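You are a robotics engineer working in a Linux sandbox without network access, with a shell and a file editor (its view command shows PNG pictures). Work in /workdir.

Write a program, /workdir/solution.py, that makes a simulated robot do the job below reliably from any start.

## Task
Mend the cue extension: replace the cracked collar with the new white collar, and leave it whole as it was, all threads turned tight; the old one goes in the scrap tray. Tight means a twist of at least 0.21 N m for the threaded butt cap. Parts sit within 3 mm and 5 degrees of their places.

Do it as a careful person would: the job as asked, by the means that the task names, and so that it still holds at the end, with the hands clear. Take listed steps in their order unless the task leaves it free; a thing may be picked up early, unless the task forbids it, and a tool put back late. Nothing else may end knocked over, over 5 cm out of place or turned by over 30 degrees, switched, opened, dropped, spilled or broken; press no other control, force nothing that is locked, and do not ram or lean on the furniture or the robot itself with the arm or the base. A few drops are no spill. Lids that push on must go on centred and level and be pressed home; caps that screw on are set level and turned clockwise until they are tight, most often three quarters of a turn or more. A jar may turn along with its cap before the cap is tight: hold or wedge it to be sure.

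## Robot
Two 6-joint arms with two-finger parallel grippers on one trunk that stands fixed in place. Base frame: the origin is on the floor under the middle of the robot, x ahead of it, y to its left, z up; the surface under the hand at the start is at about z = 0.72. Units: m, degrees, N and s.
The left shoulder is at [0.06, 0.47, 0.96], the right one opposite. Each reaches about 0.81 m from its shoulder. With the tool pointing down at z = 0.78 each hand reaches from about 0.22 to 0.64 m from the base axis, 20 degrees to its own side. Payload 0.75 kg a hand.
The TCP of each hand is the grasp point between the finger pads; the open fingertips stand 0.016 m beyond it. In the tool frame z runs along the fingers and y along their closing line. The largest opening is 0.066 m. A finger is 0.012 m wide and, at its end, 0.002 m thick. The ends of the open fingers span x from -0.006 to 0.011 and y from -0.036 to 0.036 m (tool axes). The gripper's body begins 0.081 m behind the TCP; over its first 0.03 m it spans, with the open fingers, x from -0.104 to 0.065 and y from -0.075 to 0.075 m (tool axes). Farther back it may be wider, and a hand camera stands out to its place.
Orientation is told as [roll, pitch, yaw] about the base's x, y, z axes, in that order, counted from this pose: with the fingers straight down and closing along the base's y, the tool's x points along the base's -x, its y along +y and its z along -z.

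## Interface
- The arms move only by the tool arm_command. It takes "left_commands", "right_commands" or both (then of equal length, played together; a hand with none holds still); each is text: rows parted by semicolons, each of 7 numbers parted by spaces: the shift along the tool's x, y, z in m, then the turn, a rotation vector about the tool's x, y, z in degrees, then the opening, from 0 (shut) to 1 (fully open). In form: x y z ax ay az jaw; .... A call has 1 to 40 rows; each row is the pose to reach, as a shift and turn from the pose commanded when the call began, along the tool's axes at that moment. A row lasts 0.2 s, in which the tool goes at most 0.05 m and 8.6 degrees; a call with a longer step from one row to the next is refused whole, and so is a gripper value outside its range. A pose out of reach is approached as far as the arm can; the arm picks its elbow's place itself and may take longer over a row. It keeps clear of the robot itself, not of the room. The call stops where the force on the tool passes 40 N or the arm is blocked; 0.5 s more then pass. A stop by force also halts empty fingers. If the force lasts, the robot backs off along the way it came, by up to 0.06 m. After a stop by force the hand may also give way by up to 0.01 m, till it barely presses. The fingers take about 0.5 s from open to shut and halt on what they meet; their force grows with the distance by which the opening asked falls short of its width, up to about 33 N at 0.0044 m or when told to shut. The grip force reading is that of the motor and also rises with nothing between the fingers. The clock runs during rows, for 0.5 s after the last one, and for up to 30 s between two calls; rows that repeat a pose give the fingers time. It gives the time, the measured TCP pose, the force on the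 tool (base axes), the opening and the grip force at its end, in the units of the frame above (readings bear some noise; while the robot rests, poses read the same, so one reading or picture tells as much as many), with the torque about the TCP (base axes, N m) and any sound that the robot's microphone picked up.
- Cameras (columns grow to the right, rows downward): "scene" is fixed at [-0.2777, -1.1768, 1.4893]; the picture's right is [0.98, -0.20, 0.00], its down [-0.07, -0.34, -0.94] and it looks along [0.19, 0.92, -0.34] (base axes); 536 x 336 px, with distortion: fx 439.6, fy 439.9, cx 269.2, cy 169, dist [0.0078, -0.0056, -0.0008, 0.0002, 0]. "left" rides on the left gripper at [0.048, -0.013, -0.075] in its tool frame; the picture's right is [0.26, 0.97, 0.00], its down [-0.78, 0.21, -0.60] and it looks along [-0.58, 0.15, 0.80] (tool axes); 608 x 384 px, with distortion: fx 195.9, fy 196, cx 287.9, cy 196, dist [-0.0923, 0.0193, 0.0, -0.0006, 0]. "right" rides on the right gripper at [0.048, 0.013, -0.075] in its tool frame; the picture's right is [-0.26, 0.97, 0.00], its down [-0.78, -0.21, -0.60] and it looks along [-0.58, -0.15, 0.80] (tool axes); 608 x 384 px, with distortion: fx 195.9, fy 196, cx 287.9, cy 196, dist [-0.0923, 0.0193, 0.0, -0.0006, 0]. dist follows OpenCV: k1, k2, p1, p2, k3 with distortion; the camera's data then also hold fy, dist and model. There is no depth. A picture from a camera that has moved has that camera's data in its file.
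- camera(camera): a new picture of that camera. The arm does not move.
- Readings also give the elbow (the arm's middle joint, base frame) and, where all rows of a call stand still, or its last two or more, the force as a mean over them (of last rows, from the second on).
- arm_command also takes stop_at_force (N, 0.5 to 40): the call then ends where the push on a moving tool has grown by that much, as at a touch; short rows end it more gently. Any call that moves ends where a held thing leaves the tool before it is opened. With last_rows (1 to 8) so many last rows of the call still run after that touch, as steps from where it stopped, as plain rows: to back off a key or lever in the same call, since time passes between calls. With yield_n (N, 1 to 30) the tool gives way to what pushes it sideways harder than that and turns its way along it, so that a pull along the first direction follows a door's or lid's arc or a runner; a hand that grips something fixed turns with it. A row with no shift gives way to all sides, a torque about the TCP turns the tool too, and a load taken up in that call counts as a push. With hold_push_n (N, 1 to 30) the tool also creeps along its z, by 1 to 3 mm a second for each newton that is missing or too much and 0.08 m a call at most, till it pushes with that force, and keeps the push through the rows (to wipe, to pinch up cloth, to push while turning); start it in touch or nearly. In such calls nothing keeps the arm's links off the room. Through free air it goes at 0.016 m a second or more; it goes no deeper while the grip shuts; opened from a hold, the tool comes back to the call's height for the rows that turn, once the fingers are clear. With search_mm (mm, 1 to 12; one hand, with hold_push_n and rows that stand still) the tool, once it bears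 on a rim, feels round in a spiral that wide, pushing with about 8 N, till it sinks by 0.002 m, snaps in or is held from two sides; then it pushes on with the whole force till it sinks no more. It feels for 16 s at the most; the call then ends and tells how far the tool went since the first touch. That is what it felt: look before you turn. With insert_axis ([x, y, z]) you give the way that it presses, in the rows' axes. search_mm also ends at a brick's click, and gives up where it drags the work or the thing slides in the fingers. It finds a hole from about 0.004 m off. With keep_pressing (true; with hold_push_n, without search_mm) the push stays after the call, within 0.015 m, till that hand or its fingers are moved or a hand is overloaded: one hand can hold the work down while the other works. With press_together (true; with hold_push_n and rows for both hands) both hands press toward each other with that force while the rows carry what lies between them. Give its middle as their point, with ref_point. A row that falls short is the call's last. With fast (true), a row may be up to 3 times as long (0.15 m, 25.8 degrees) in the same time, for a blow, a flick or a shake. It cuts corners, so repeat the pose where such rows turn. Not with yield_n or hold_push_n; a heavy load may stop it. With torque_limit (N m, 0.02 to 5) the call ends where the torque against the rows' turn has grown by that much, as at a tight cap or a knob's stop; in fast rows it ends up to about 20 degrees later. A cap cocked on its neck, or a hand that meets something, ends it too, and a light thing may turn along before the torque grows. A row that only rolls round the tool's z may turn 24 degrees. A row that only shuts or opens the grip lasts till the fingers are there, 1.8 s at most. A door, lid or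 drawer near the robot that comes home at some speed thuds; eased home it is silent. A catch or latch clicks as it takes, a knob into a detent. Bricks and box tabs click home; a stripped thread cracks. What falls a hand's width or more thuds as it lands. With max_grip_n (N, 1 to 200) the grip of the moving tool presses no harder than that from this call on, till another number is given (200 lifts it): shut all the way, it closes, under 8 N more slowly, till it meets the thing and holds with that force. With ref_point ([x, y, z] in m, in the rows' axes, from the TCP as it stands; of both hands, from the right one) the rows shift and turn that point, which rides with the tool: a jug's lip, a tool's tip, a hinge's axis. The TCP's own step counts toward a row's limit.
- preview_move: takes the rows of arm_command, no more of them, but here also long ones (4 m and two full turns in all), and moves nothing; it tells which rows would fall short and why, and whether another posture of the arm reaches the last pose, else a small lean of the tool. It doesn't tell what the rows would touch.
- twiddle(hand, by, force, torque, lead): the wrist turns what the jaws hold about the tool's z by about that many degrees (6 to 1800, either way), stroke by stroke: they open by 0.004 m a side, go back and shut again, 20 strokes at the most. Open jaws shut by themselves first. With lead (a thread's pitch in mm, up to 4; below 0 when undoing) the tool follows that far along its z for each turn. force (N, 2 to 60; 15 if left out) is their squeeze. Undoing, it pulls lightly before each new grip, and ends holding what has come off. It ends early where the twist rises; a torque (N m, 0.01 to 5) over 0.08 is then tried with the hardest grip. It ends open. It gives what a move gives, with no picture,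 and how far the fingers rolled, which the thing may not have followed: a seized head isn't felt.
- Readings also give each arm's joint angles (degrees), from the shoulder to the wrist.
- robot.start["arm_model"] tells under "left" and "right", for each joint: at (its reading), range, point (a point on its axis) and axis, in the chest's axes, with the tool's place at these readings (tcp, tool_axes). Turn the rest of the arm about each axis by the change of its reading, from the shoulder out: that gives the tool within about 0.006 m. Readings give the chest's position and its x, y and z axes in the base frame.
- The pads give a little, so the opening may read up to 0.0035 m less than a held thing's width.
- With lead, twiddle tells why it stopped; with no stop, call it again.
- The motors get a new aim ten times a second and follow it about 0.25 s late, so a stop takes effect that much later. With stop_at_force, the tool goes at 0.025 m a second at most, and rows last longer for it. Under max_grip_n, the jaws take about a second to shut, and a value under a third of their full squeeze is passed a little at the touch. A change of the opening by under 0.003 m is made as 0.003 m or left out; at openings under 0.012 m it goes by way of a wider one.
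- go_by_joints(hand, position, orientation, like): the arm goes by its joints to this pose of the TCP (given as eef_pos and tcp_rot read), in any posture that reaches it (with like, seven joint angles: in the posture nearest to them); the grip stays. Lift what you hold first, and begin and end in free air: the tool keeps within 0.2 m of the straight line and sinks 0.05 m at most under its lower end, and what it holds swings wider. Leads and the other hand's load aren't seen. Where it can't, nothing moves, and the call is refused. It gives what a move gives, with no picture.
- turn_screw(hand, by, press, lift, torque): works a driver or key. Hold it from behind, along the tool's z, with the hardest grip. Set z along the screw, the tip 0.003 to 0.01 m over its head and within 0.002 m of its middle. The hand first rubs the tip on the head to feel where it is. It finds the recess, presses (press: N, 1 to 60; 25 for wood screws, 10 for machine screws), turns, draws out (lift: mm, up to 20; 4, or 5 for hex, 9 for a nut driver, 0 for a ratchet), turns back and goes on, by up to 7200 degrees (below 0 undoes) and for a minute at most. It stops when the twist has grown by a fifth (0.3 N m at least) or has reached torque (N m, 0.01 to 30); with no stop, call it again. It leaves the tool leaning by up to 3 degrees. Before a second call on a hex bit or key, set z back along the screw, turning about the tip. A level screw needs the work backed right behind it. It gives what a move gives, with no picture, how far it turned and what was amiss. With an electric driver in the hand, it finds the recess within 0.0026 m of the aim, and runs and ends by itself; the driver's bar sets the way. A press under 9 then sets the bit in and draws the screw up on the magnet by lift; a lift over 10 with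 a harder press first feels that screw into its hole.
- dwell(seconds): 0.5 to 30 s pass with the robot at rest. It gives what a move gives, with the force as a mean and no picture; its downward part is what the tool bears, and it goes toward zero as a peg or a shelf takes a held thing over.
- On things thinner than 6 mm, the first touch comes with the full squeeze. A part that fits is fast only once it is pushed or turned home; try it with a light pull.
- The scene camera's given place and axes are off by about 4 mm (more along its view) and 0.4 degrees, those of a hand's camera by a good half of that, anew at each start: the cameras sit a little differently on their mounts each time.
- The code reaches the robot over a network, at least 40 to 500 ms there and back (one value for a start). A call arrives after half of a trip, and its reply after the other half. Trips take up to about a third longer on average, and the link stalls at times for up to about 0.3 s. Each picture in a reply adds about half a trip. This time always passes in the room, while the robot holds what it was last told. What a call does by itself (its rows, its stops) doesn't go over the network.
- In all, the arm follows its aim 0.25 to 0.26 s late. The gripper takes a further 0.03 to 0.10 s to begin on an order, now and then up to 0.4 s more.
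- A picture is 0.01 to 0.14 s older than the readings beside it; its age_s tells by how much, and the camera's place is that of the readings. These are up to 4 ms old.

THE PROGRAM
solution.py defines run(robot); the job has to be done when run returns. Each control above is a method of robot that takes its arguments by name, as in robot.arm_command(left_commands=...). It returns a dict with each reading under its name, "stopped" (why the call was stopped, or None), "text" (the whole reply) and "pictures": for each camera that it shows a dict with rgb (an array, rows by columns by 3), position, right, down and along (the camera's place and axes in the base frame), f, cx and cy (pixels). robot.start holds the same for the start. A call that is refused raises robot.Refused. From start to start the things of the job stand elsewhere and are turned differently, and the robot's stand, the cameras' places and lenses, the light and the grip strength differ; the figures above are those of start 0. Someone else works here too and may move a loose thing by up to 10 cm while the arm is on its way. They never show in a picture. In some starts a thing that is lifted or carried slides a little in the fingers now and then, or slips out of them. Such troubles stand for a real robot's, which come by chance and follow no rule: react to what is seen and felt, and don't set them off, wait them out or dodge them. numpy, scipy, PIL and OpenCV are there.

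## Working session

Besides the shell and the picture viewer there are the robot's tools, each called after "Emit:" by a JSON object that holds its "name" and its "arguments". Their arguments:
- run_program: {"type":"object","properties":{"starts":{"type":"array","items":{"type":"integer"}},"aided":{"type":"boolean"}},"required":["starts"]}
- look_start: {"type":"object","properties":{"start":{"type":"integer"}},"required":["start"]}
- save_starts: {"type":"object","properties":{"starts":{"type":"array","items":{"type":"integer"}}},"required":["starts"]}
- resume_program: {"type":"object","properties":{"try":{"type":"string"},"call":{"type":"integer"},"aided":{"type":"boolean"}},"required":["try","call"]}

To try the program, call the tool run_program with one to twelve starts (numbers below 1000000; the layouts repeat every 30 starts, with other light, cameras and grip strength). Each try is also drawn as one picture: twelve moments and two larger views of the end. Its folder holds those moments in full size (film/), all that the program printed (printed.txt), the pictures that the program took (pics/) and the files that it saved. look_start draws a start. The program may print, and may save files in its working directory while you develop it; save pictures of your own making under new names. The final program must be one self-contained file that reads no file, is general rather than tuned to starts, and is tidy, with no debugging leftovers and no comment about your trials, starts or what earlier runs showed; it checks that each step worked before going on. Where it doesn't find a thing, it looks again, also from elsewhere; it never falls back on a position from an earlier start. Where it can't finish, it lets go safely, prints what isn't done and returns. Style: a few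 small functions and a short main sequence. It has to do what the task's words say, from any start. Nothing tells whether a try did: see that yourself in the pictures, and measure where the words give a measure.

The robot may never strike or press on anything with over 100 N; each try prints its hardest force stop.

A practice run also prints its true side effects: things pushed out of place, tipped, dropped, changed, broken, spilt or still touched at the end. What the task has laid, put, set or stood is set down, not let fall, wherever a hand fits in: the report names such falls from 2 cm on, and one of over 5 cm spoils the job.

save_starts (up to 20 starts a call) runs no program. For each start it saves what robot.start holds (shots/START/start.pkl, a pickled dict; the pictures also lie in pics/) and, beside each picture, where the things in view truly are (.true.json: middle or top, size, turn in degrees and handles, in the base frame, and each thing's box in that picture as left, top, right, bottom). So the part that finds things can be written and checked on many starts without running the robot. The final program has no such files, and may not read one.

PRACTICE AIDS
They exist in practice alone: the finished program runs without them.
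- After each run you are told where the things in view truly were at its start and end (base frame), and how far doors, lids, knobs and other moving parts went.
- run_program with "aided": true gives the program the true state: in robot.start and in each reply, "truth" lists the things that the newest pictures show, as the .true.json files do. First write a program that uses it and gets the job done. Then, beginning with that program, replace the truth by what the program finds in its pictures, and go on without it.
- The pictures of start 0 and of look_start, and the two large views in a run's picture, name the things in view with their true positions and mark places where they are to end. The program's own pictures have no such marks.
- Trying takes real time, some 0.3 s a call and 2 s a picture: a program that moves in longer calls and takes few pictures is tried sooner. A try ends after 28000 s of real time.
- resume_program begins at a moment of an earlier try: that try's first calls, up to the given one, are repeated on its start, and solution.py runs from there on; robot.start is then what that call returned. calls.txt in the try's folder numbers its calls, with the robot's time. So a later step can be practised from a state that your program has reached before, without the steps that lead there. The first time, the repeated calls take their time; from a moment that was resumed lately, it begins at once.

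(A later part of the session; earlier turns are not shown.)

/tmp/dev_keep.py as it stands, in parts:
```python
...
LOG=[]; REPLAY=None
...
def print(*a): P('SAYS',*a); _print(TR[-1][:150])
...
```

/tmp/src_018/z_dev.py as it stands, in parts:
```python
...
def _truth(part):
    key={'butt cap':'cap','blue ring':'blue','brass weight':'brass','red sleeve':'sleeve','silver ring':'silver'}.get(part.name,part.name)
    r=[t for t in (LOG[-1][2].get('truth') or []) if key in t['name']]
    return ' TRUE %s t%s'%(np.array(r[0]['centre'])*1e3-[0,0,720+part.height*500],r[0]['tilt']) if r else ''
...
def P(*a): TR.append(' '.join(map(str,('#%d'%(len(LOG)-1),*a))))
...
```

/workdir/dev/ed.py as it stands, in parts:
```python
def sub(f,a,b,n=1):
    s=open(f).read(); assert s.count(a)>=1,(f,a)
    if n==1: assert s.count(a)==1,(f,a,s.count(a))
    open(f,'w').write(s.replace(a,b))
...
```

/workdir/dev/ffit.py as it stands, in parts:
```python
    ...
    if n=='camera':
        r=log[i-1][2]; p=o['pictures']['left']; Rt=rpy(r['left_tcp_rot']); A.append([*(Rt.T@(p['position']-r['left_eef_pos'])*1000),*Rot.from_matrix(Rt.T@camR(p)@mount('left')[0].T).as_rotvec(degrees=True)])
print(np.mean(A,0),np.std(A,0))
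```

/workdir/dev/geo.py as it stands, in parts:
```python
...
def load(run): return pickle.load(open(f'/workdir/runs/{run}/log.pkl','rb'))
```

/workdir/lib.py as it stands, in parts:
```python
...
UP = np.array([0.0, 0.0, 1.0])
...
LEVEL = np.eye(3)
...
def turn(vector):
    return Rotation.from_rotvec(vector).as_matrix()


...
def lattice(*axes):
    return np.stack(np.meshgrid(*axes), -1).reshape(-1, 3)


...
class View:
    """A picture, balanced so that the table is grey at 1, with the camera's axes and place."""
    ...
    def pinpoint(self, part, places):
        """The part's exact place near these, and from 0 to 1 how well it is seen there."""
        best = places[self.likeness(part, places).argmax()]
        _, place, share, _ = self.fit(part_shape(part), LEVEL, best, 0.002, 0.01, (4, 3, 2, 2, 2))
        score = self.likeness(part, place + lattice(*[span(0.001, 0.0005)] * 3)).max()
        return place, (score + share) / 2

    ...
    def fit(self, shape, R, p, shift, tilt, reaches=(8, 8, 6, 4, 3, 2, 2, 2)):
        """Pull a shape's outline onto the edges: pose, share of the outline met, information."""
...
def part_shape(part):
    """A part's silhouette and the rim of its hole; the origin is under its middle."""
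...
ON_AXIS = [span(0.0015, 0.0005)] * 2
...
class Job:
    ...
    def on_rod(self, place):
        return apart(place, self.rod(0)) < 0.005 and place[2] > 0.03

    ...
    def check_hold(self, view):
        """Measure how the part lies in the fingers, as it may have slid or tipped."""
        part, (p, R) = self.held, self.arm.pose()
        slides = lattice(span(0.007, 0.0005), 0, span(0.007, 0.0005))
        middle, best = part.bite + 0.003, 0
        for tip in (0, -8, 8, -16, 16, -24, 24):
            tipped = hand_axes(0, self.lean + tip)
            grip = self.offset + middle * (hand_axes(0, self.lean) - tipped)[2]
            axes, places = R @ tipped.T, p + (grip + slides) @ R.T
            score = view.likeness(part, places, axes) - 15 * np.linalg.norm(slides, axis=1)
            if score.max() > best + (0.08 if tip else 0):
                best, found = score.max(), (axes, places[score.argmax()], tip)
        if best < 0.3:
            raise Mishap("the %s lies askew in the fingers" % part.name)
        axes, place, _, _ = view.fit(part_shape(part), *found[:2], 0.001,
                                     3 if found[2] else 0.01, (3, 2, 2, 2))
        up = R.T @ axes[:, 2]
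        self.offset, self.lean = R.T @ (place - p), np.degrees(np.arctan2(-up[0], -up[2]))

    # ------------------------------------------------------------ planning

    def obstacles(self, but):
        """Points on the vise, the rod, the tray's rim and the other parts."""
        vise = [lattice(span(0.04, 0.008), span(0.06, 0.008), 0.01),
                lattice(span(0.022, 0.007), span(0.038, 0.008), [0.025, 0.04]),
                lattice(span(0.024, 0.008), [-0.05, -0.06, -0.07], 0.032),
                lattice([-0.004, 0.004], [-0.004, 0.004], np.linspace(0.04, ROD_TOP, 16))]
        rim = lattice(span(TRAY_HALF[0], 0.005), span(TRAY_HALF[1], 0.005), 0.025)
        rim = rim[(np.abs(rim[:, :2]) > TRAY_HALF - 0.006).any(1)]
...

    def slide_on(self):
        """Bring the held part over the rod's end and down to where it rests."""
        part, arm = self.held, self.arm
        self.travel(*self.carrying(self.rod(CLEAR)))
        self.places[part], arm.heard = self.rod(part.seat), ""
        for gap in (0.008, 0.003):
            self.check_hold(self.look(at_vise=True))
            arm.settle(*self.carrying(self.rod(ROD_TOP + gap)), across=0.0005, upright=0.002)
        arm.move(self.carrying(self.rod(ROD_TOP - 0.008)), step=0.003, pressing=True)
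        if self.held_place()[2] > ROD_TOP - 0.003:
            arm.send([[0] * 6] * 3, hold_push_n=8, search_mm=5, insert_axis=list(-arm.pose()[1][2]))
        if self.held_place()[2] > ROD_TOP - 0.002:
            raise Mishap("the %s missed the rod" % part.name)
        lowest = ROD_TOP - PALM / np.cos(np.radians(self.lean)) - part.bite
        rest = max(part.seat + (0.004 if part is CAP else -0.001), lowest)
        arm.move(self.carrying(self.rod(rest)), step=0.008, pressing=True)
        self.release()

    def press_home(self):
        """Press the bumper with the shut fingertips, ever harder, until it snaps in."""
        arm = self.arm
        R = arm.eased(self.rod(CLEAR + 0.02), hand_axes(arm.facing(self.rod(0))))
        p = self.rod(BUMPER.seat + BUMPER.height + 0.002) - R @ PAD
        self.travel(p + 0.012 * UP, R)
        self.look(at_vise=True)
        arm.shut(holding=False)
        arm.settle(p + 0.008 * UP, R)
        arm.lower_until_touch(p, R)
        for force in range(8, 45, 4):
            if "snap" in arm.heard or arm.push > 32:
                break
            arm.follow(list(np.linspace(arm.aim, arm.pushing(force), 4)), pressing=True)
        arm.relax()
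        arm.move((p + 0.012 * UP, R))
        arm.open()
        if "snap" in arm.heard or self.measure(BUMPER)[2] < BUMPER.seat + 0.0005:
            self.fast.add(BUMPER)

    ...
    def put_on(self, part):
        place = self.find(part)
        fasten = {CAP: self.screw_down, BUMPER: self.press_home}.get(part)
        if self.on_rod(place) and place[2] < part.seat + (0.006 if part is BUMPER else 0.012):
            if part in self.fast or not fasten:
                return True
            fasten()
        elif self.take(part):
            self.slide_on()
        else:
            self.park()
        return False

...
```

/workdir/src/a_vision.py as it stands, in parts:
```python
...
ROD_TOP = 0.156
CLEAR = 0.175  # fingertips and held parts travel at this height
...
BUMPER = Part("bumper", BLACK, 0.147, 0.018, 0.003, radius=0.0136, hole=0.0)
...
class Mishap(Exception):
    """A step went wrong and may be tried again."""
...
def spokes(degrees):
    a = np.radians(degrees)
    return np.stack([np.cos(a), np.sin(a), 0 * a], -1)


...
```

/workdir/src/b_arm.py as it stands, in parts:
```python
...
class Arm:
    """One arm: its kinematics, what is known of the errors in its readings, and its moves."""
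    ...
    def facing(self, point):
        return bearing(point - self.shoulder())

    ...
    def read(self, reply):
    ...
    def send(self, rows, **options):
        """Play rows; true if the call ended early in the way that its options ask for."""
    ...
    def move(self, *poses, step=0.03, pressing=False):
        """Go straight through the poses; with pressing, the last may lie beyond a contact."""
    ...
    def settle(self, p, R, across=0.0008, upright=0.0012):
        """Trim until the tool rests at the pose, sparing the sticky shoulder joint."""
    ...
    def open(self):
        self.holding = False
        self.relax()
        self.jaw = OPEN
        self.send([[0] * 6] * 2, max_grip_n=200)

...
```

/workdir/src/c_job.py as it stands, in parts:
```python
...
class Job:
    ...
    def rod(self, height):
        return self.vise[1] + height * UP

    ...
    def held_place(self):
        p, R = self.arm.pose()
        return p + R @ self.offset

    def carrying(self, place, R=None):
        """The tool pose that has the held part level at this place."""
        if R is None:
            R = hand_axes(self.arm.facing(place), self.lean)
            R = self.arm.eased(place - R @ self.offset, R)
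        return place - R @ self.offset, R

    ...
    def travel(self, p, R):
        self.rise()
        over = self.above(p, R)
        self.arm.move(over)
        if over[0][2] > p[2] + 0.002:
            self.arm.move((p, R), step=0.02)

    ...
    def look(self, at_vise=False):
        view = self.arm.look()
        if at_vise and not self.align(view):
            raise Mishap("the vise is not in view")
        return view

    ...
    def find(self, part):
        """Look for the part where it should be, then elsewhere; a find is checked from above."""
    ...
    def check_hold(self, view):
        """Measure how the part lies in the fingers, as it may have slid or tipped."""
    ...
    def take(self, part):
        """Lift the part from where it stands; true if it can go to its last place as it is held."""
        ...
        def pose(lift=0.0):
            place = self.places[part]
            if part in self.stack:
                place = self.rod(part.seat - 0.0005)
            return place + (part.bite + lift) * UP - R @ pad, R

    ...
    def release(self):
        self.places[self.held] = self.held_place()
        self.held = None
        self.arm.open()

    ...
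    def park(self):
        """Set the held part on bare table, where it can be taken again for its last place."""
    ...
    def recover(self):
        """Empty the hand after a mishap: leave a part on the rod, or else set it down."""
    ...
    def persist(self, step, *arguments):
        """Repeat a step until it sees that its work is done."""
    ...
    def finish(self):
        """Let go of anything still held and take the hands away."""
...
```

```bash
cd /workdir; ls runs/00[6-9]* runs/01[01]* -d; for d in runs/009_* runs/010_* runs/011_*; do echo == $d; grep -n "shut(" $d/solution.py | cut -c1-120; cat $d/trace.txt $d/printed.txt 2>/dev/null | awk '/PUT_ON bumper|put_on bumper|put on the bumper/{f=1} f' | cut -c1-150 | head -50; done
```

```text
runs/006_start26
runs/006_start5
runs/007_start26
runs/008_start56
runs/009_start86
runs/010_start86
runs/011_start86
== runs/009_start86
543:    def shut(self):
907:        arm.shut()
#570 PUT_ON bumper
#572  spot [290.79 120.86   0.67] 1.00 1.00  TRUE [297. 111.   0.] t0
#575   jump [-7.33  9.1   8.42] [0.05 0.28 0.59]
#575  measure [288.81 126.04  -3.89] 0.85 0.57  TRUE [297. 111.   0.] t0
  #576 STOP stopped in row 6 (left hand): the force on the tool passed its limit at 42 N (the readings are from after the stop); the commanded pose is
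Trying again: stopped in row 6 (left hand): the force on the tool passed its limit at 42 N (the readings are from after the stop); the commanded pose 
#576 PUT_ON bumper
#579   jump [ 5.59 -6.03 -5.41] [-0.02 -0.38 -0.67]
#579  spot [290.77 121.43   1.1 ] 1.00 1.00  TRUE [297. 111.   0.] t0
#582   jump [ 1.29 -1.67 -0.92] [ 0.07 -0.14 -0.02]
#582  measure [291.79 121.25  -0.69] 1.00 1.00  TRUE [297. 111.   0.] t0
#584  measure [292.84 120.67  -1.36] 1.00 1.00  TRUE [297. 111.   0.] t0
#584   settle x0 [-0.4  -0.1   0.56]
#585   shut 0.0239
#585  grasped [ 4.31  0.   19.53] q [ 56.  34. 109.   1.  29.  -1.]
#587  hold [ 1.7   0.38 24.25] lean 10.0 0.60 at [295.16 118.89  23.83]  TRUE [297. 112.  30.] t0
#587 slide_on left lean 10.0
#590  hold [ 1.94  0.4  24.11] lean 10.0 0.57 at [409.99  71.61 171.23]  TRUE [413.  62. 176.] t1
#592   settle x2 [-0.07 -0.01 -0.71]
#593  hold [ 3.85 -0.13 19.75] lean 10.0 0.88 at [407.9   72.33 167.29]  TRUE [413.  61. 168.] t0
#600   settle x7 [ 0.08 -0.39  1.82]
#601   press z 169.1 [0.14 0.42 0.95] F 4.2
#602   press z 167.8 [0.21 0.24 4.66] F 6.5
#603   press z 167.7 [0.34 0.11 8.58] F 12.8
#604   press z 167.6 [ 0.31  0.13 12.44] F 16.0
#607  measure [409.41  71.87 148.06] 1.00 0.95  TRUE [415.  60. 149.] t0
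#607 PUT_ON bumper
#610  spot [409.55  71.9  148.48] 1.00 0.93  TRUE [415.  60. 149.] t0
The cue extension is mended.
== runs/010_start86
== runs/011_start86
```

```bash
cd /workdir; cat mk.sh; cat > /tmp/exp1.py <<'E'


# ======== experiment ========
def run(robot):
    job = Job(robot)
    job.persist(job.survey)
    job.persist(job.take_off, BUMPER)
    rng = np.random.default_rng(int(abs(robot.start['left_eef_pos'][0])*1e5))
    arm = job.arm
    shut = Arm.shut
    def light(s, force=200, holding=True):
        return shut(s, 12 if holding else 200, holding)
    Arm.shut = light
    for k in range(10):
        try:
            job.recover()
            job.find(BUMPER)
            if not job.take(BUMPER):
                job.park(); continue
            variant = (12, 200)[k % 2]
            d = spokes(np.array(arm.facing(job.rod(0)) + rng.uniform(-70, 70) + 180 * (rng.random() < 0.25)))
            off = d * rng.uniform(0.0008, 0.0018)
            part = BUMPER
            job.travel(*job.carrying(job.rod(CLEAR)))
            job.places[part], arm.heard = job.rod(part.seat), ""
            for gap in (0.008, 0.003):
                job.check_hold(job.look(at_vise=True))
                arm.settle(*job.carrying(job.rod(ROD_TOP + gap) + off), across=0.0005, upright=0.002)
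            if variant != 12:
                shut(arm, variant)
            arm.move(job.carrying(job.rod(ROD_TOP - 0.008) + off), step=0.003, pressing=True)
            searched = job.held_place()[2] > ROD_TOP - 0.003
            if searched:
                arm.send([[0] * 6] * 3, hold_push_n=8, search_mm=5, insert_axis=list(-arm.pose()[1][2]))
            z1 = job.held_place()[2]
            if z1 > ROD_TOP - 0.002:
                P('RESULT', variant, 'missed'); raise Mishap('missed')
            arm.move(job.carrying(job.rod(part.seat - 0.001)), step=0.008, pressing=True)
            z2 = job.held_place()[2]
            job.look()
            held = _truth(BUMPER)
            job.release()
            job.look()
            P('RESULT', variant, 'search', searched, 'z %.1f %.1f' % (z1 * 1e3, z2 * 1e3), held, _truth(BUMPER), arm.heard)
            tilt = int(_truth(BUMPER).split(' t')[-1])
            if tilt > 8:
                job.find(BUMPER); job.take(BUMPER); job.park()
        except (GiveUp, *job.mishaps) as m:
            P('MISHAP', m)
    job.finish()
E
cat src/a_vision.py src/b_arm.py src/c_job.py /tmp/exp1.py src/z_dev.py > solution.py; python3 -c "import ast;ast.parse(open('solution.py').read())"
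```

```text
#!/bin/bash
cd /workdir; cat src/a_vision.py src/b_arm.py src/c_job.py > lib.py
if [ "$1" = final ]; then cp lib.py solution.py; else cat lib.py src/z_dev.py > solution.py; fi
if [ -n "$2" ]; then echo "REPLAY=('$1',$2)" >> solution.py; fi
python3 -m py_compile solution.py
```

Emit:
{"name": "run_program", "arguments": {"starts": [7248,6158,5460,178], "aided": true}}

```text
start 7248: the program ran to its end; ended at 469 s after 378 calls; force stops 0; side effects: none; picture: runs/031_start7248/film.png
truly, at the start (base frame, m): white collar middle [0.329, 0.15, 0.729], turned -63.0 degrees; silver trim ring middle [0.415, 0.06, 0.788], turned -90.0 degrees; red wooden sleeve middle [0.415, 0.06, 0.807], turned -90.0 degrees; brass balance weight middle [0.415, 0.06, 0.828], turned -90.0 degrees; blue inlay ring middle [0.415, 0.06, 0.84], turned -90.0 degrees; threaded butt cap middle [0.415, 0.06, 0.855], turned -90.0 degrees; push-on bumper middle [0.415, 0.06, 0.876], turned -90.0 degrees; cracked collar middle [0.415, 0.06, 0.774], turned -90.0 degrees; scrap tray top [0.455, -0.1, 0.724], turned -90.0 degrees; orange scrap tray middle [0.455, -0.1, 0.732], turned -90.0 degrees
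truly, at the end (base frame, m): silver trim ring middle [0.415, 0.06, 0.788], turned -90.0 degrees; red wooden sleeve middle [0.415, 0.06, 0.807], turned -90.0 degrees; brass balance weight middle [0.415, 0.06, 0.828], turned -90.0 degrees; blue inlay ring middle [0.415, 0.06, 0.84], turned -90.0 degrees; threaded butt cap middle [0.415, 0.06, 0.855], turned -90.0 degrees; push-on bumper middle [0.415, 0.06, 0.876], turned -74.0 degrees; cracked collar middle [0.415, 0.06, 0.774], turned -90.0 degrees; scrap tray top [0.455, -0.1, 0.724], turned -90.0 degrees; red tape gun middle [0.364, 0.465, 0.749], turned 0.0 degrees; orange scrap tray middle [0.455, -0.1, 0.732], turned -90.0 degrees
truly, parts that move: brown carton back wall turns from 90 (shut) to 0 (open) degrees: 178 at the start, 178 to 178 on the way, 178 at the end; brown carton back top flap turns from 90 (shut) to 0 (open) degrees: 0 at the start, 0 to 0 on the way, 0 at the end; brown carton back bottom flap turns from 90 (shut) to 0 (open) degrees: 0 at the start, 0 to 0 on the way, 0 at the end

start 6158: the program ran to its end; ended at 464 s after 348 calls; force stops 0; side effects: none; picture: runs/031_start6158/film.png
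truly, at the start (base frame, m): white collar middle [0.237, 0.15, 0.729], turned 142.0 degrees; silver trim ring middle [0.415, 0.06, 0.788], turned -90.0 degrees; red wooden sleeve middle [0.415, 0.06, 0.807], turned -90.0 degrees; brass balance weight middle [0.415, 0.06, 0.828], turned -90.0 degrees; blue inlay ring middle [0.415, 0.06, 0.84], turned -90.0 degrees; threaded butt cap middle [0.415, 0.06, 0.855], turned -90.0 degrees; push-on bumper middle [0.415, 0.06, 0.876], turned -90.0 degrees; cracked collar middle [0.415, 0.06, 0.774], turned -90.0 degrees; scrap tray top [0.455, -0.1, 0.724], turned -90.0 degrees; orange scrap tray middle [0.455, -0.1, 0.732], turned -90.0 degrees
truly, at the end (base frame, m): white collar middle [0.237, 0.15, 0.729], turned 142.0 degrees; silver trim ring middle [0.415, 0.06, 0.788], turned -90.0 degrees; red wooden sleeve middle [0.415, 0.06, 0.807], turned -90.0 degrees; brass balance weight middle [0.415, 0.06, 0.828], turned -90.0 degrees; blue inlay ring middle [0.415, 0.06, 0.84], turned -90.0 degrees; threaded butt cap middle [0.415, 0.06, 0.855], turned -90.0 degrees; push-on bumper middle [0.415, 0.06, 0.878], turned -81.0 degrees; cracked collar middle [0.415, 0.06, 0.774], turned -90.0 degrees; scrap tray top [0.455, -0.1, 0.724], turned -90.0 degrees; red tape gun middle [0.364, 0.465, 0.749], turned 0.0 degrees; orange scrap tray middle [0.455, -0.1, 0.732], turned -90.0 degrees

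start 5460: the program ran to its end; ended at 485 s after 370 calls; force stops 0; side effects: none; picture: runs/031_start5460/film.png
truly, at the start (base frame, m): white collar middle [0.306, 0.049, 0.729], turned 108.0 degrees; silver trim ring middle [0.415, -0.04, 0.788], turned -90.0 degrees; red wooden sleeve middle [0.415, -0.04, 0.807], turned -90.0 degrees; brass balance weight middle [0.415, -0.04, 0.828], turned -90.0 degrees; blue inlay ring middle [0.415, -0.04, 0.84], turned -90.0 degrees; threaded butt cap middle [0.415, -0.04, 0.855], turned -90.0 degrees; push-on bumper middle [0.415, -0.04, 0.876], turned -90.0 degrees; cracked collar middle [0.415, -0.04, 0.774], turned -90.0 degrees; scrap tray top [0.455, -0.2, 0.724], turned -90.0 degrees; cue extension leaflet middle [0.619, -0.035, 0.853], turned -91.0 degrees; orange scrap tray middle [0.455, -0.2, 0.732], turned -90.0 degrees; red tape gun middle [0.364, 0.365, 0.749], turned 0.0 degrees
truly, at the end (base frame, m): white collar middle [0.306, 0.049, 0.729], turned 108.0 degrees; red wooden sleeve middle [0.415, -0.04, 0.807], turned -90.0 degrees; brass balance weight middle [0.415, -0.04, 0.828], turned -90.0 degrees; blue inlay ring middle [0.415, -0.04, 0.84], turned -90.0 degrees; threaded butt cap middle [0.415, -0.04, 0.855], turned -90.0 degrees; push-on bumper middle [0.415, -0.04, 0.878], turned -176.0 degrees; cracked collar middle [0.415, -0.04, 0.774], turned -90.0 degrees; scrap tray top [0.455, -0.2, 0.724], turned -90.0 degrees; red tape gun middle [0.364, 0.365, 0.749], turned 0.0 degrees; orange scrap tray middle [0.455, -0.2, 0.732], turned -90.0 degrees; brown carton back bottom flap middle [0.316, 0.59, 0.731], turned to 0.0 degrees (shut 90.0, open 0.0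); brown carton back wall middle [0.405, 0.59, 0.731], turned to 178.0 degrees (shut 90.0, open 0.0)
truly, parts that move: brown carton right bottom flap turns from 90 (shut) to 0 (open) degrees: -0 at the start, -0 to -0 on the way, -0 at the end; brown carton back bottom flap turns from 90 (shut) to 0 (open) degrees: 0 at the start, 0 to 0 on the way, 0 at the end; brown carton right wall turns from 90 (shut) to 0 (open) degrees: 2 at the start, 2 to 2 on the way, 2 at the end; brown carton back wall turns from 90 (shut) to 0 (open) degrees: 178 at the start, 178 to 178 on the way, 178 at the end

start 178: the program ran to its end; ended at 414 s after 382 calls; force stops 0; side effects: none; picture: runs/031_start178/film.png
truly, at the start (base frame, m): white collar middle [0.352, 0.01, 0.729], turned 89.0 degrees; silver trim ring middle [0.415, 0.06, 0.788], turned -90.0 degrees; red wooden sleeve middle [0.415, 0.06, 0.807], turned -90.0 degrees; brass balance weight middle [0.415, 0.06, 0.828], turned -90.0 degrees; blue inlay ring middle [0.415, 0.06, 0.84], turned -90.0 degrees; threaded butt cap middle [0.415, 0.06, 0.855], turned -90.0 degrees; push-on bumper middle [0.415, 0.06, 0.876], turned -90.0 degrees; cracked collar middle [0.415, 0.06, 0.774], turned -90.0 degrees; scrap tray top [0.455, -0.1, 0.724], turned -90.0 degrees; orange scrap tray middle [0.455, -0.1, 0.732], turned -90.0 degrees; red tape gun middle [0.364, 0.465, 0.749], turned 0.0 degrees; cue extension leaflet middle [0.721, 0.143, 0.853], turned -100.0 degrees
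truly, at the end (base frame, m): white collar middle [0.352, 0.01, 0.729], turned 89.0 degrees; silver trim ring middle [0.415, 0.06, 0.788], turned -90.0 degrees; red wooden sleeve middle [0.415, 0.06, 0.807], turned -90.0 degrees; brass balance weight middle [0.415, 0.06, 0.828], turned -90.0 degrees; blue inlay ring middle [0.415, 0.06, 0.84], turned -90.0 degrees; threaded butt cap middle [0.415, 0.06, 0.855], turned -90.0 degrees; push-on bumper middle [0.415, 0.06, 0.878], turned -93.0 degrees; cracked collar middle [0.415, 0.06, 0.774], turned -90.0 degrees; scrap tray top [0.455, -0.1, 0.724], turned -90.0 degrees; red tape gun middle [0.364, 0.465, 0.749], turned 0.0 degrees; orange scrap tray middle [0.455, -0.1, 0.732], turned -90.0 degrees
```

```bash
cd /workdir; for d in runs/031_*; do echo $d; grep -h "RESULT\|MISHAP" $d/trace.txt | cut -c1-150 | sed 's/TRUE//g; s/RESULT//'; done
```

```text
runs/031_start178
#75  12 search True z 147.8 148.2   [418.  56. 151.] t38   [419.  56. 151.] t39 
#133  200 search False z 149.5 148.3   [415.  60. 149.] t1   [415.  60. 149.] t0 
#159  12 search True z 147.1 146.9   [415.  60. 149.] t0   [415.  60. 149.] t0 
#188  200 search False z 150.7 148.4   [415.  60. 149.] t1   [415.  60. 149.] t0 
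#217  12 search False z 150.5 149.0   [416.  59. 150.] t11   [415.  60. 149.] t0 
#244  200 search True z 149.2 149.2   [416.  59. 150.] t13   [415.  60. 149.] t0 
#272  12 search True z 150.7 147.2   [417.  58. 151.] t20   [417.  58. 151.] t20 
#328  200 search True z 148.1 148.4   [416.  59. 149.] t3   [415.  60. 149.] t0 
#352  12 search True z 142.0 143.7   [415.  59. 150.] t1   [415.  60. 149.] t0 
#380  200 search True z 148.0 148.1   [415.  59. 149.] t1   [415.  60. 149.] t0 
runs/031_start5460
#71  12 search True z 148.2 148.2   [416. -39. 149.] t11   [415. -40. 149.] t0 
#99  200 search True z 148.4 148.6   [418. -36. 151.] t37   [419. -36. 151.] t39 
#168 MISHAP the bumper is not where it was
#239  200 search True z 148.2 148.5   [415. -40. 149.] t6   [415. -40. 149.] t0 
#265  12 search True z 144.6 144.7   [416. -38. 151.] t19   [416. -38. 151.] t19 
#315  200 search True z 149.2 149.4   [416. -39. 150.] t15   [415. -40. 149.] t0 
#341  12 search True z 148.6 148.6   [416. -38. 150.] t17   [415. -40. 149.] t0 
#368  200 search True z 148.2 148.2   [415. -40. 149.] t5   [415. -40. 149.] t0 
runs/031_start6158
#95  12 search False z 152.6 147.8   [415.  59. 150.] t8   [415.  60. 149.] t0 
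#120  200 search False z 151.7 148.8   [416.  59. 149.] t5   [415.  60. 149.] t0 
#144  12 search True z 148.5 148.5   [417.  58. 151.] t22   [417.  58. 151.] t20 
#194  200 search False z 147.4 147.4   [415.  59. 149.] t0   [415.  60. 149.] t0 
#219  12 search False z 147.8 147.7   [415.  59. 149.] t0   [415.  60. 149.] t0 
#245  200 search True z 148.1 148.2   [416.  59. 149.] t5   [415.  60. 149.] t0 
#272  12 search True z 147.7 147.9   [415.  60. 149.] t1   [415.  60. 149.] t0 
#296  200 search True z 147.6 147.8   [415.  60. 149.] t2   [415.  60. 149.] t0 
#320  12 search False z 148.7 148.6   [416.  59. 150.] t9   [415.  60. 149.] t0 
#346  200 search False z 148.4 147.6   [415.  60. 149.] t1   [415.  60. 149.] t0 
runs/031_start7248
#77  12 search False z 152.6 149.6   [420.  56. 153.] t33   [419.  56. 151.] t36 
#127  200 search True z 149.1 149.2   [419.  56. 151.] t39   [418.  56. 151.] t37 
#224  200 search True z 147.3 147.5   [415.  59. 149.] t2   [415.  60. 149.] t0 
#255  12 search True z 147.6 147.7   [416.  58. 151.] t19   [416.  58. 151.] t18 
#308  200 search True z 146.4 148.4   [416.  59. 150.] t11   [415.  59. 149.] t0 
#336  12 search False z 152.7 150.5   [416.  59. 151.] t12   [415.  60. 149.] t0 
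#365  200 search True z 146.5 146.6   [415.  60. 148.] t0   [415.  60. 147.] t0 snap
#374 MISHAP stopped in row 5 (left hand): the held thing left the tool; the commanded pose is now the measured one
#375 MISHAP the part is no longer in the fingers
```

```bash
cd /workdir; awk -F'[# ]' '$2>=99 && $2<=239' runs/031_start5460/trace.txt | grep -v "settle\|jump" | cut -c1-140 | head -60; echo; awk -F'[# ]' '$2>=75 && $2<=112' runs/031_start178/trace.txt | grep -v "settle\|jump" | cut -c1-140
```

```text
#99 RESULT 200 search True z 148.4 148.6  TRUE [418. -36. 151.] t37  TRUE [419. -36. 151.] t39 
#102  spot [404.6  -40.91 153.54] 0.85 0.60  TRUE [419. -36. 151.] t39
#104  measure [406.71 -40.48 152.17] 0.78 0.50  TRUE [419. -36. 151.] t39
#106  measure [406.74 -40.63 151.36] 0.65 0.45  TRUE [419. -36. 151.] t39
#108   shut 0.027
#108  grasped [ 4.69 -0.   19.17] q [49. 38. 66.  2. 66. -2.]
#110  hold [ 2.78  0.09 17.47] lean 40.3 0.80 at [406.22 -41.98 171.33]  TRUE [417. -38. 173.] t34
#110 park right lean 40.3
#112  hold [ 2.96 -0.16 17.07] lean 40.3 0.82 at [338.18 -18.97 186.15]  TRUE [346. -17. 188.] t3
#116   press z 18.0 [-0.27  0.18  0.1 ] F 1.9
#117   press z 17.2 [-0.03  1.69  3.28] F 7.7
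#118   press z 16.7 [0.47 2.72 6.74] F 10.6
#123  spot [398.34  87.04  -0.52] 1.00 1.00  TRUE [410.  89.   0.] t0
#124 calibrate left lean 40.3
#125   FAR z 238.2 [ -0.84   1.29 -11.8 ] F -5.4
#126 lens left True [ 48.99 -12.14 -74.4 ]
#134  spot [397.33  86.31   1.3 ] 1.00 1.00  TRUE [410.  89.   0.] t0
#138  measure [398.3   85.8    0.05] 1.00 1.00  TRUE [410.  89.   0.] t0
#140  measure [398.29  85.75   0.21] 1.00 1.00  TRUE [410.  89.   0.] t0
#143   shut 0.0257
#143  grasped [ 3.7   0.   18.55] q [47. 44. 86.  0. 39. -0.]
#145  hold [ 3.17  0.22 20.76] lean 10.0 0.88 at [400.16  86.03  27.55]  TRUE [410.  90.  29.] t0
#145 park left lean 10.0
#148  hold [ 2.98  0.14 21.1 ] lean 10.0 0.85 at [377.37  83.87 176.1 ]  TRUE [387.  87. 178.] t0
#152   press z 24.1 [-0.85  1.46 -0.21] F 3.8
#153   press z 20.6 [-0.55  1.11  0.32] F 3.5
#154   press z 19.2 [-0.61  1.09  2.9 ] F 9.3
#155   press z 17.8 [0.28 0.22 5.48] F 14.9
#160  spot [373.16  86.65   1.21] 1.00 1.00  TRUE [386.  89.   0.] t0
#162   FAR z 180.5 [  0.32  -0.93 -14.47] F -2.0
#165  spot [373.93  86.46  -0.94] 1.00 1.00  TRUE [386.  89.   0.] t0
#168 MISHAP the bumper is not where it was
#169   FAR z 181.0 [  0.11  -1.63 -10.41] F -6.1
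#172  spot [432.97  71.45  -2.5 ] 1.00 1.00  TRUE [444.  72.   0.] t0
#174  spot [432.37  71.34  -2.05] 1.00 1.00  TRUE [444.  72.   0.] t0
#176   FAR z 183.8 [ -0.95   1.23 -11.25] F -1.4
#178  spot [431.29  69.91   0.84] 1.00 1.00  TRUE [444.  72.   0.] t0
#181  measure [432.07  69.66   0.22] 1.00 1.00  TRUE [444.  72.   0.] t0
#183  measure [431.66  69.48   0.13] 1.00 1.00  TRUE [444.  72.   0.] t0
#186   shut 0.026
#186  grasped [ 4.08  0.   19.6 ] q [46. 50. 74.  0. 46. -0.]
#188  hold [ 4.18  0.14 22.11] lean 10.0 0.93 at [432.79  69.37  24.15]  TRUE [443.  72.  26.] t0
#188 park left lean 10.0
#191  hold [ 4.    0.12 22.48] lean 10.0 0.90 at [376.54  83.62 176.38]  TRUE [387.  87. 179.] t0
#195   press z 26.3 [1.97 0.33 0.46] F 3.0
#196   press z 21.5 [ 0.19 -0.13 -0.33] F 4.2
#197   press z 20.2 [ 0.69 -0.5   2.38] F 8.2
#202  spot [373.63  85.62   3.15] 1.00 1.00  TRUE [387.  88.   0.] t0
#204   FAR z 181.9 [  0.75  -4.9  -13.09] F -1.1
#207  spot [374.85  85.82  -0.78] 1.00 1.00  TRUE [387.  88.   0.] t0
#210  measure [374.43  85.83   0.29] 1.00 1.00  TRUE [387.  88.   0.] t0
#212  measure [374.29  85.51   0.68] 1.00 1.00  TRUE [387.  88.   0.] t0
#217   shut 0.026
#217  grasped [ 4.73 -0.   19.21] q [59. 66. 42.  2. 55. -3.]
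#219  hold [ 3.74 -0.13 21.97] lean 16.0 0.80 at [374.59  87.34  27.33]  TRUE [386.  89.  29.] t0
#222  hold [ 3.69 -0.21 22.35] lean 16.0 0.80 at [409.01 -40.61 180.87]  TRUE [417. -40. 183.] t1
#227  hold [ 4.64  0.15 20.42] lean 16.0 0.80 at [404.71 -41.37 165.81]  TRUE [414. -40. 166.] t1
#232   shut 0.0267
#233   press z 176.3 [0.43 2.02 7.41] F 11.8
#234   STOP stopped in row 3 (right hand): it sank and bears again, or is held from two sides; the commanded pose is now t ['the right tool 

#75 RESULT 12 search True z 147.8 148.2  TRUE [418.  56. 151.] t38  TRUE [419.  56. 151.] t39 
#78  spot [416.2   59.7  151.03] 0.84 0.57  TRUE [419.  56. 151.] t39
#80  measure [416.69  59.18 150.12] 0.78 0.55  TRUE [419.  56. 151.] t39
#82  measure [413.77  60.88 152.81] 0.86 0.65  TRUE [419.  56. 151.] t39
#86   shut 0.0266
#86  grasped [ 3.76  0.   19.56] q [49. 34. 72. -0. 64. -1.]
#88  hold [ 0.19  0.04 24.6 ] lean 37.3 0.80 at [417.12  59.1  172.32]  TRUE [418.  56. 174.] t32
#88 park left lean 37.3
#90  hold [ 0.25  0.06 24.26] lean 37.0 0.70 at [297.79  -8.75 178.12]  TRUE [296.  -9. 180.] t5
#94   press z 23.8 [ 0.48 -0.09  1.27] F 4.8
#95   press z 19.3 [1.12 0.01 0.77] F 3.8
#96   press z 18.3 [ 1.49 -1.35  3.76] F 5.5
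#97   press z 17.0 [ 1.01 -1.25  6.47] F 9.0
#102  spot [327.12 -96.01   0.67] 1.00 1.00  TRUE [328. -99.   0.] t0
#105  measure [327.5  -96.08   0.14] 1.00 1.00  TRUE [328. -99.   0.] t0
#107  measure [327.58 -95.73   0.22] 1.00 1.00  TRUE [328. -99.   0.] t0
```

```bash
cd /workdir; cat > dev/cock_data.py <<'E'
import sys,glob,pickle,re,numpy as np
num=lambda s:np.array([float(x) for x in re.findall(r'-?\d+\.?\d*',s)])
out=[]
for d in sorted(sum([glob.glob('runs/%s_*'%r) for r in sys.argv[1:]],[])):
    try: LOG=pickle.load(open(d+'/log.pkl','rb')); L=open(d+'/trace.txt').read().split('\n')
    except Exception: continue
    rod=[num(l.split('vise')[1])[:2] for l in L if ' vise (' in l][-1]/1e3
    spots={int(l.split()[0][1:]) for l in L if ' spot ' in l}
    first=min([int(l.split()[0][1:]) for l in L if 'slide_on' in l or 'RESULT' in l] or [1e9])
    for i,(n,k,o) in enumerate(LOG):
        if n!='camera' or 'est' not in o or 'jump' not in o or i<first: continue
        t=[x for x in (o.get('truth') or []) if 'bumper' in x['name']]
        if not t or t[0]['centre'][2]<0.87 or t[0]['centre'][2]>0.885 or o['est']['width']<0.04: continue
        pic=list(o['pictures'].values())[0]
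        out.append((d[5:],i,i in spots,pic,o['est'],np.r_[rod,0],t[0]['tilt'],t[0]['centre'][2]))
pickle.dump(out,open('/tmp/cock.pkl','wb')); print(len(out),sum(x[2] for x in out),sorted(x[6] for x in out if x[6]>3))
E
python3 dev/cock_data.py 016 017 018 021 030 031
cat > dev/cock.py <<'E'
import sys,pickle,time,numpy as np
sys.path.insert(0,'/workdir'); from lib import *
D=pickle.load(open('/tmp/cock.pkl','rb')); res=[]
for name,i,sp,pic,e,rod,tilt,z in D:
    v=View(pic,e['R']@e['lens_R'],e['p']+e['R']@e['lens'])
    hs=np.arange(BUMPER.seat-0.003,ROD_TOP+0.002,0.001)
    place,q=v.pinpoint(BUMPER,rod+lattice(*ON_AXIS,hs))
    t0=time.time(); fits=[]
    for w in [0*UP,*(np.radians(28)*spokes(np.arange(0,360,60)))]:
        R=turn(w); p0=rod+ROD_TOP*UP-R@UP*(0.004 if w.any() else 0.007)
        R,p,share,_=v.fit(part_shape(BUMPER),R,p0,0.002,10,(6,4,3,2,2,2))
        fits.append((share,np.degrees(np.arccos(R[2,2]))))
    b=max(fits[1:]); res.append((tilt,sp,name,i,place[2]*1e3,q,*fits[0],*b))
for r in sorted(res):
    if r[0]>3: print('t%2d %d %-14s %3d z %.1f q %.2f | up %.2f %2.0f | best %.2f %2.0f'%r)
a=np.array([r[4:] for r in res if r[0]<=3]); print(len(a)); print(np.percentile(a,[0,2,10,50,90,98,100],axis=0).round(2))
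E
cat src/a_vision.py src/b_arm.py src/c_job.py > lib.py; python3 dev/cock.py
```

```text
186 91 [18, 18, 18, 19, 19, 19, 20, 20, 20, 20, 20, 20, 21, 21, 22, 22, 24, 24, 24, 34, 34, 36, 36, 37, 37, 39, 39, 39, 39, 39]
t18 0 031_start7248  260 z 148.9 q 0.91 | up 0.95 16 | best 0.95 18
t18 0 031_start7248  262 z 149.4 q 0.76 | up 0.97 19 | best 0.97 21
t18 1 031_start7248  258 z 148.9 q 0.93 | up 0.97 17 | best 0.97 19
t19 0 031_start5460  270 z 149.6 q 0.88 | up 0.97 18 | best 0.97 20
t19 0 031_start5460  272 z 150.1 q 0.78 | up 0.90 20 | best 0.93 21
t19 1 031_start5460  268 z 150.3 q 0.86 | up 0.95 18 | best 0.97 20
t20 0 031_start178   277 z 149.0 q 0.87 | up 0.97 21 | best 0.97 21
t20 0 031_start178   279 z 149.8 q 0.77 | up 0.70  7 | best 0.95 23
t20 0 031_start6158  149 z 148.6 q 0.84 | up 0.97 20 | best 0.97 22
t20 0 031_start6158  151 z 149.7 q 0.74 | up 0.93 20 | best 0.97 21
t20 1 031_start178   275 z 148.7 q 0.84 | up 0.97 20 | best 0.97 21
t20 1 031_start6158  147 z 148.7 q 0.87 | up 0.97 20 | best 0.97 22
t21 0 017_start130   512 z 148.1 q 0.95 | up 0.95 19 | best 0.97 23
t21 1 017_start130   510 z 148.6 q 0.88 | up 0.95 20 | best 0.97 22
t22 0 018_start178   548 z 149.2 q 0.96 | up 1.00 19 | best 1.00 22
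t22 1 018_start178   546 z 149.0 q 0.81 | up 0.97 21 | best 0.97 23
t24 0 030_start7248  583 z 149.6 q 0.92 | up 0.97 22 | best 1.00 24
t24 0 030_start7248  587 z 148.8 q 0.93 | up 0.95 16 | best 1.00 24
t24 1 030_start7248  585 z 149.6 q 0.88 | up 1.00 21 | best 1.00 23
t34 0 030_start7248  564 z 150.3 q 0.81 | up 0.70 18 | best 1.00 36
t34 1 030_start7248  562 z 152.5 q 0.68 | up 0.78 15 | best 0.97 35
t36 0 031_start7248   83 z 153.1 q 0.70 | up 0.70 16 | best 0.97 38
t36 0 031_start7248   85 z 151.3 q 0.62 | up 0.70  8 | best 0.97 38
t37 0 031_start7248  132 z 151.5 q 0.69 | up 0.62 13 | best 1.00 39
t37 0 031_start7248  134 z 152.9 q 0.63 | up 0.65  9 | best 0.72 25
t39 0 031_start178    80 z 151.2 q 0.61 | up 0.65 13 | best 0.97 40
t39 0 031_start178    82 z 152.8 q 0.76 | up 0.53  9 | best 0.78 27
t39 0 031_start5460  104 z 152.7 q 0.68 | up 0.65 12 | best 0.97 41
t39 0 031_start5460  106 z 151.6 q 0.54 | up 0.60 11 | best 0.78 27
t39 1 031_start178    78 z 151.7 q 0.68 | up 0.65 13 | best 1.00 40
156
[[145.47   0.88   0.78   0.41   0.8    9.5 ]
 [146.49   0.91   0.88   0.78   0.82  10.24]
 [147.3    0.94   0.9    1.7    0.85  10.95]
 [148.32   0.97   0.95   6.84   0.92  26.84]
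 [149.28   0.99   0.98   9.26   0.98  34.57]
 [149.89   1.     1.    10.14   0.98  36.68]
 [150.32   1.     1.    11.11   1.    37.5 ]]
```

```bash
cd /workdir; cat > dev/cock2.py <<'E'
import sys,pickle,time,numpy as np
sys.path.insert(0,'/workdir'); from lib import *
D=pickle.load(open('/tmp/cock.pkl','rb')); res=[]
for name,i,sp,pic,e,rod,tilt,z in D:
    if not sp: continue
    v=View(pic,e['R']@e['lens_R'],e['p']+e['R']@e['lens'])
    hs=np.arange(BUMPER.seat-0.003,ROD_TOP+0.002,0.001)
    place,q=v.pinpoint(BUMPER,rod+lattice(*ON_AXIS,hs)); sh=part_shape(BUMPER); re=(6,4,3,2,2,2)
    level=v.fit(sh,LEVEL,place,0.002,0.01,re)[2]
    tilted=max(v.fit(sh,R,rod+ROD_TOP*UP-0.004*R[:,2],0.002,10,re)[2] for R in turn(0.5*spokes(np.arange(0,360,60))))
    res.append((tilt,name,i,level,tilted,tilted-level))
for r in sorted(res):
    if r[0]>3: print('t%2d %-14s %3d level %.2f tilted %.2f  %.2f'%r)
a=np.array([r[3:] for r in res if r[0]<=3]); print(len(a)); print(np.percentile(a,[0,2,10,50,90,98,100],axis=0).round(2))
E
python3 dev/cock2.py
python3 - <<'E'
import glob,re,numpy as np
num=lambda s:np.array([float(x) for x in re.findall(r'-?\d+\.?\d*',s)])
o=[]
for f in sorted(glob.glob('runs/02[6-8]*/trace.txt')):
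    L=open(f).read().split('\n'); I=[i for i,l in enumerate(L) if 'press_home' in l]
    for i in I:
        B=[];j=i+1;s=None;snap=False
        while j<len(L) and 'PUT_ON' not in L[j]:
            if ' press z' in L[j]: s=len(B)-1
            if ' bear ' in L[j]: B.append(num(L[j].split('bear')[1]))
            snap|='snap' in L[j]
            j+=1
        B=np.array(B); d=np.linalg.norm(B[s:,:3]-B[s,:3],axis=1)
        o.append('%s z%.0f n%d d %.1f/%.1f F%.0f %s'%(f[14:18],B[s,2],len(d)-1,d[-2] if len(d)>1 else 0,d[-1],B[:,5].max(),'' if snap else 'NOSNAP'))
print(' | '.join(o))
E
```

```text
t18 031_start7248  258 level 0.85 tilted 0.97  0.12
t19 031_start5460  268 level 0.68 tilted 0.97  0.30
t20 031_start178   275 level 0.72 tilted 0.97  0.25
t20 031_start6158  147 level 0.72 tilted 0.97  0.25
t21 017_start130   510 level 0.75 tilted 0.95  0.20
t22 018_start178   546 level 0.65 tilted 0.97  0.32
t24 030_start7248  585 level 0.82 tilted 1.00  0.18
t34 030_start7248  562 level 0.55 tilted 1.00  0.45
t39 031_start178    78 level 0.57 tilted 0.97  0.40
82
[[ 0.75  0.78 -0.15]
 [ 0.88  0.82 -0.12]
 [ 0.92  0.85 -0.07]
 [ 0.95  0.92 -0.03]
 [ 0.98  0.97  0.03]
 [ 1.    0.98  0.03]
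 [ 1.    0.98  0.2 ]]
5039 z184 n4 d 1.3/1.4 F23  | 5041 z185 n2 d 4.0/5.0 F21  | 5108 z180 n4 d 0.7/1.1 F27  | 5145 z191 n7 d 11.1/11.0 F29  | 5145 z181 n0 d 0.0/0.0 F6 NOSNAP | 5009 z187 n3 d 5.1/5.7 F17  | 5063 z181 n2 d 0.5/1.5 F13  | 5180 z183 n3 d 1.3/1.7 F16  | 5431 z182 n2 d 0.3/1.0 F14  | 5460 z185 n3 d 5.8/7.0 F23  | 5494 z182 n3 d 2.7/3.4 F19  | 5526 z186 n2 d 5.6/6.8 F20  | 5566 z180 n3 d 1.2/1.8 F20  | 5599 z180 n4 d 0.9/1.3 F17  | 5634 z187 n3 d 7.2/8.1 F17  | 5668 z180 n3 d 1.0/1.3 F21  | 5401 z182 n2 d 0.4/1.6 F11  | 5494 z180 n3 d 0.7/1.9 F24  | 6001 z182 n4 d 1.3/1.4 F19  | 6031 z182 n2 d 0.2/1.1 F15  | 6060 z182 n4 d 1.7/1.6 F21  | 6105 z182 n2 d 0.6/1.3 F15  | 6140 z181 n3 d 1.3/1.3 F15  | 6158 z186 n5 d 6.5/12.2 F27  | 6199 z180 n3 d 0.4/1.5 F19  | 6239 z186 n3 d 3.1/4.2 F18  | 6263 z189 n2 d 8.3/9.9 F16  | 6284 z181 n3 d 1.1/1.3 F16 
```

```bash
cd /workdir; cp -r src /tmp/src_029; cat dev/ed.py; python3 - <<'E'
import sys; sys.path.insert(0,'dev')
from ed import *
sub(C,'''        self.offset, self.lean = R.T @ (place - p), np.degrees(np.arctan2(-up[0], -up[2]))
''','''        self.offset, self.lean = R.T @ (place - p), np.degrees(np.arctan2(-up[0], -up[2]))

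    def cocked(self, part):
        """Whether the part on the rod's end looks far more like a tilted one than a level one."""
        view, shape, reaches = self.look(at_vise=True), part_shape(part), (6, 4, 3, 2, 2, 2)
        level = max(view.fit(shape, LEVEL, place, 0.002, 0.01, reaches)[2]
                    for place in (self.places[part], self.rod(part.seat + 0.002)))
        tilted = max(view.fit(shape, R, self.rod(ROD_TOP) - 0.004 * R[:, 2], 0.002, 10, reaches)[2]
                     for R in turn(0.5 * spokes(np.arange(0, 360, 60))))
        return tilted > level + 0.22
''')
sub(C,'''        for gap in (0.008, 0.003):
            self.check_hold(self.look(at_vise=True))
            arm.settle(*self.carrying(self.rod(ROD_TOP + gap)), across=0.0005, upright=0.002)
''','''        self.line_up(0.008)
        arm.shut()  # with the full squeeze, it does not tip where it meets the rod's end
        self.line_up(0.003)
''')
sub(C,'''    def slide_on(self):
''','''    def line_up(self, gap):
        self.check_hold(self.look(at_vise=True))
        self.arm.settle(*self.carrying(self.rod(ROD_TOP + gap)), across=0.0005, upright=0.002)

    def slide_on(self):
''')
sub(C,'''            if "snap" in arm.heard or arm.push > 32:
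''','''            slid_off = np.linalg.norm(arm.pose()[0] - p) > 0.012
            if "snap" in arm.heard or arm.push > 32 or slid_off:
''')
sub(C,'''        if self.on_rod(place) and place[2] < part.seat + (0.006 if part is BUMPER else 0.012):
            if part in self.fast or not fasten:
                return True
            fasten()
        elif self.take(part):
''','''        seated = self.on_rod(place) and place[2] < part.seat + 0.012
        if seated and (part in self.fast or not fasten):
            return True
        if seated and part is BUMPER and self.cocked(part):
            self.take(part)
            self.park()
        elif seated:
            fasten()
        elif self.take(part):
''')
E
sed -i 's/^    level=.*/    level=max(v.fit(sh,LEVEL,pl,0.002,0.01,re)[2] for pl in (place,rod+0.149*UP))/' dev/cock2.py; python3 dev/cock2.py | tail -17
```

```text
def sub(f,a,b,n=1):
    s=open(f).read(); assert s.count(a)>=1,(f,a)
    if n==1: assert s.count(a)==1,(f,a,s.count(a))
    open(f,'w').write(s.replace(a,b))
A,B,C,D=['/workdir/src/'+n for n in ('a_vision.py','b_arm.py','c_job.py','z_dev.py')]
t18 031_start7248  258 level 0.85 tilted 0.97  0.12
t19 031_start5460  268 level 0.78 tilted 0.97  0.20
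t20 031_start178   275 level 0.75 tilted 0.97  0.22
t20 031_start6158  147 level 0.72 tilted 0.97  0.25
t21 017_start130   510 level 0.75 tilted 0.95  0.20
t22 018_start178   546 level 0.75 tilted 0.97  0.22
t24 030_start7248  585 level 0.82 tilted 1.00  0.18
t34 030_start7248  562 level 0.55 tilted 1.00  0.45
t39 031_start178    78 level 0.57 tilted 0.97  0.40
82
[[ 0.75  0.78 -0.15]
 [ 0.88  0.82 -0.12]
 [ 0.92  0.85 -0.07]
 [ 0.95  0.92 -0.03]
 [ 0.98  0.97  0.02]
 [ 1.    0.98  0.03]
 [ 1.    0.98  0.2 ]]
```

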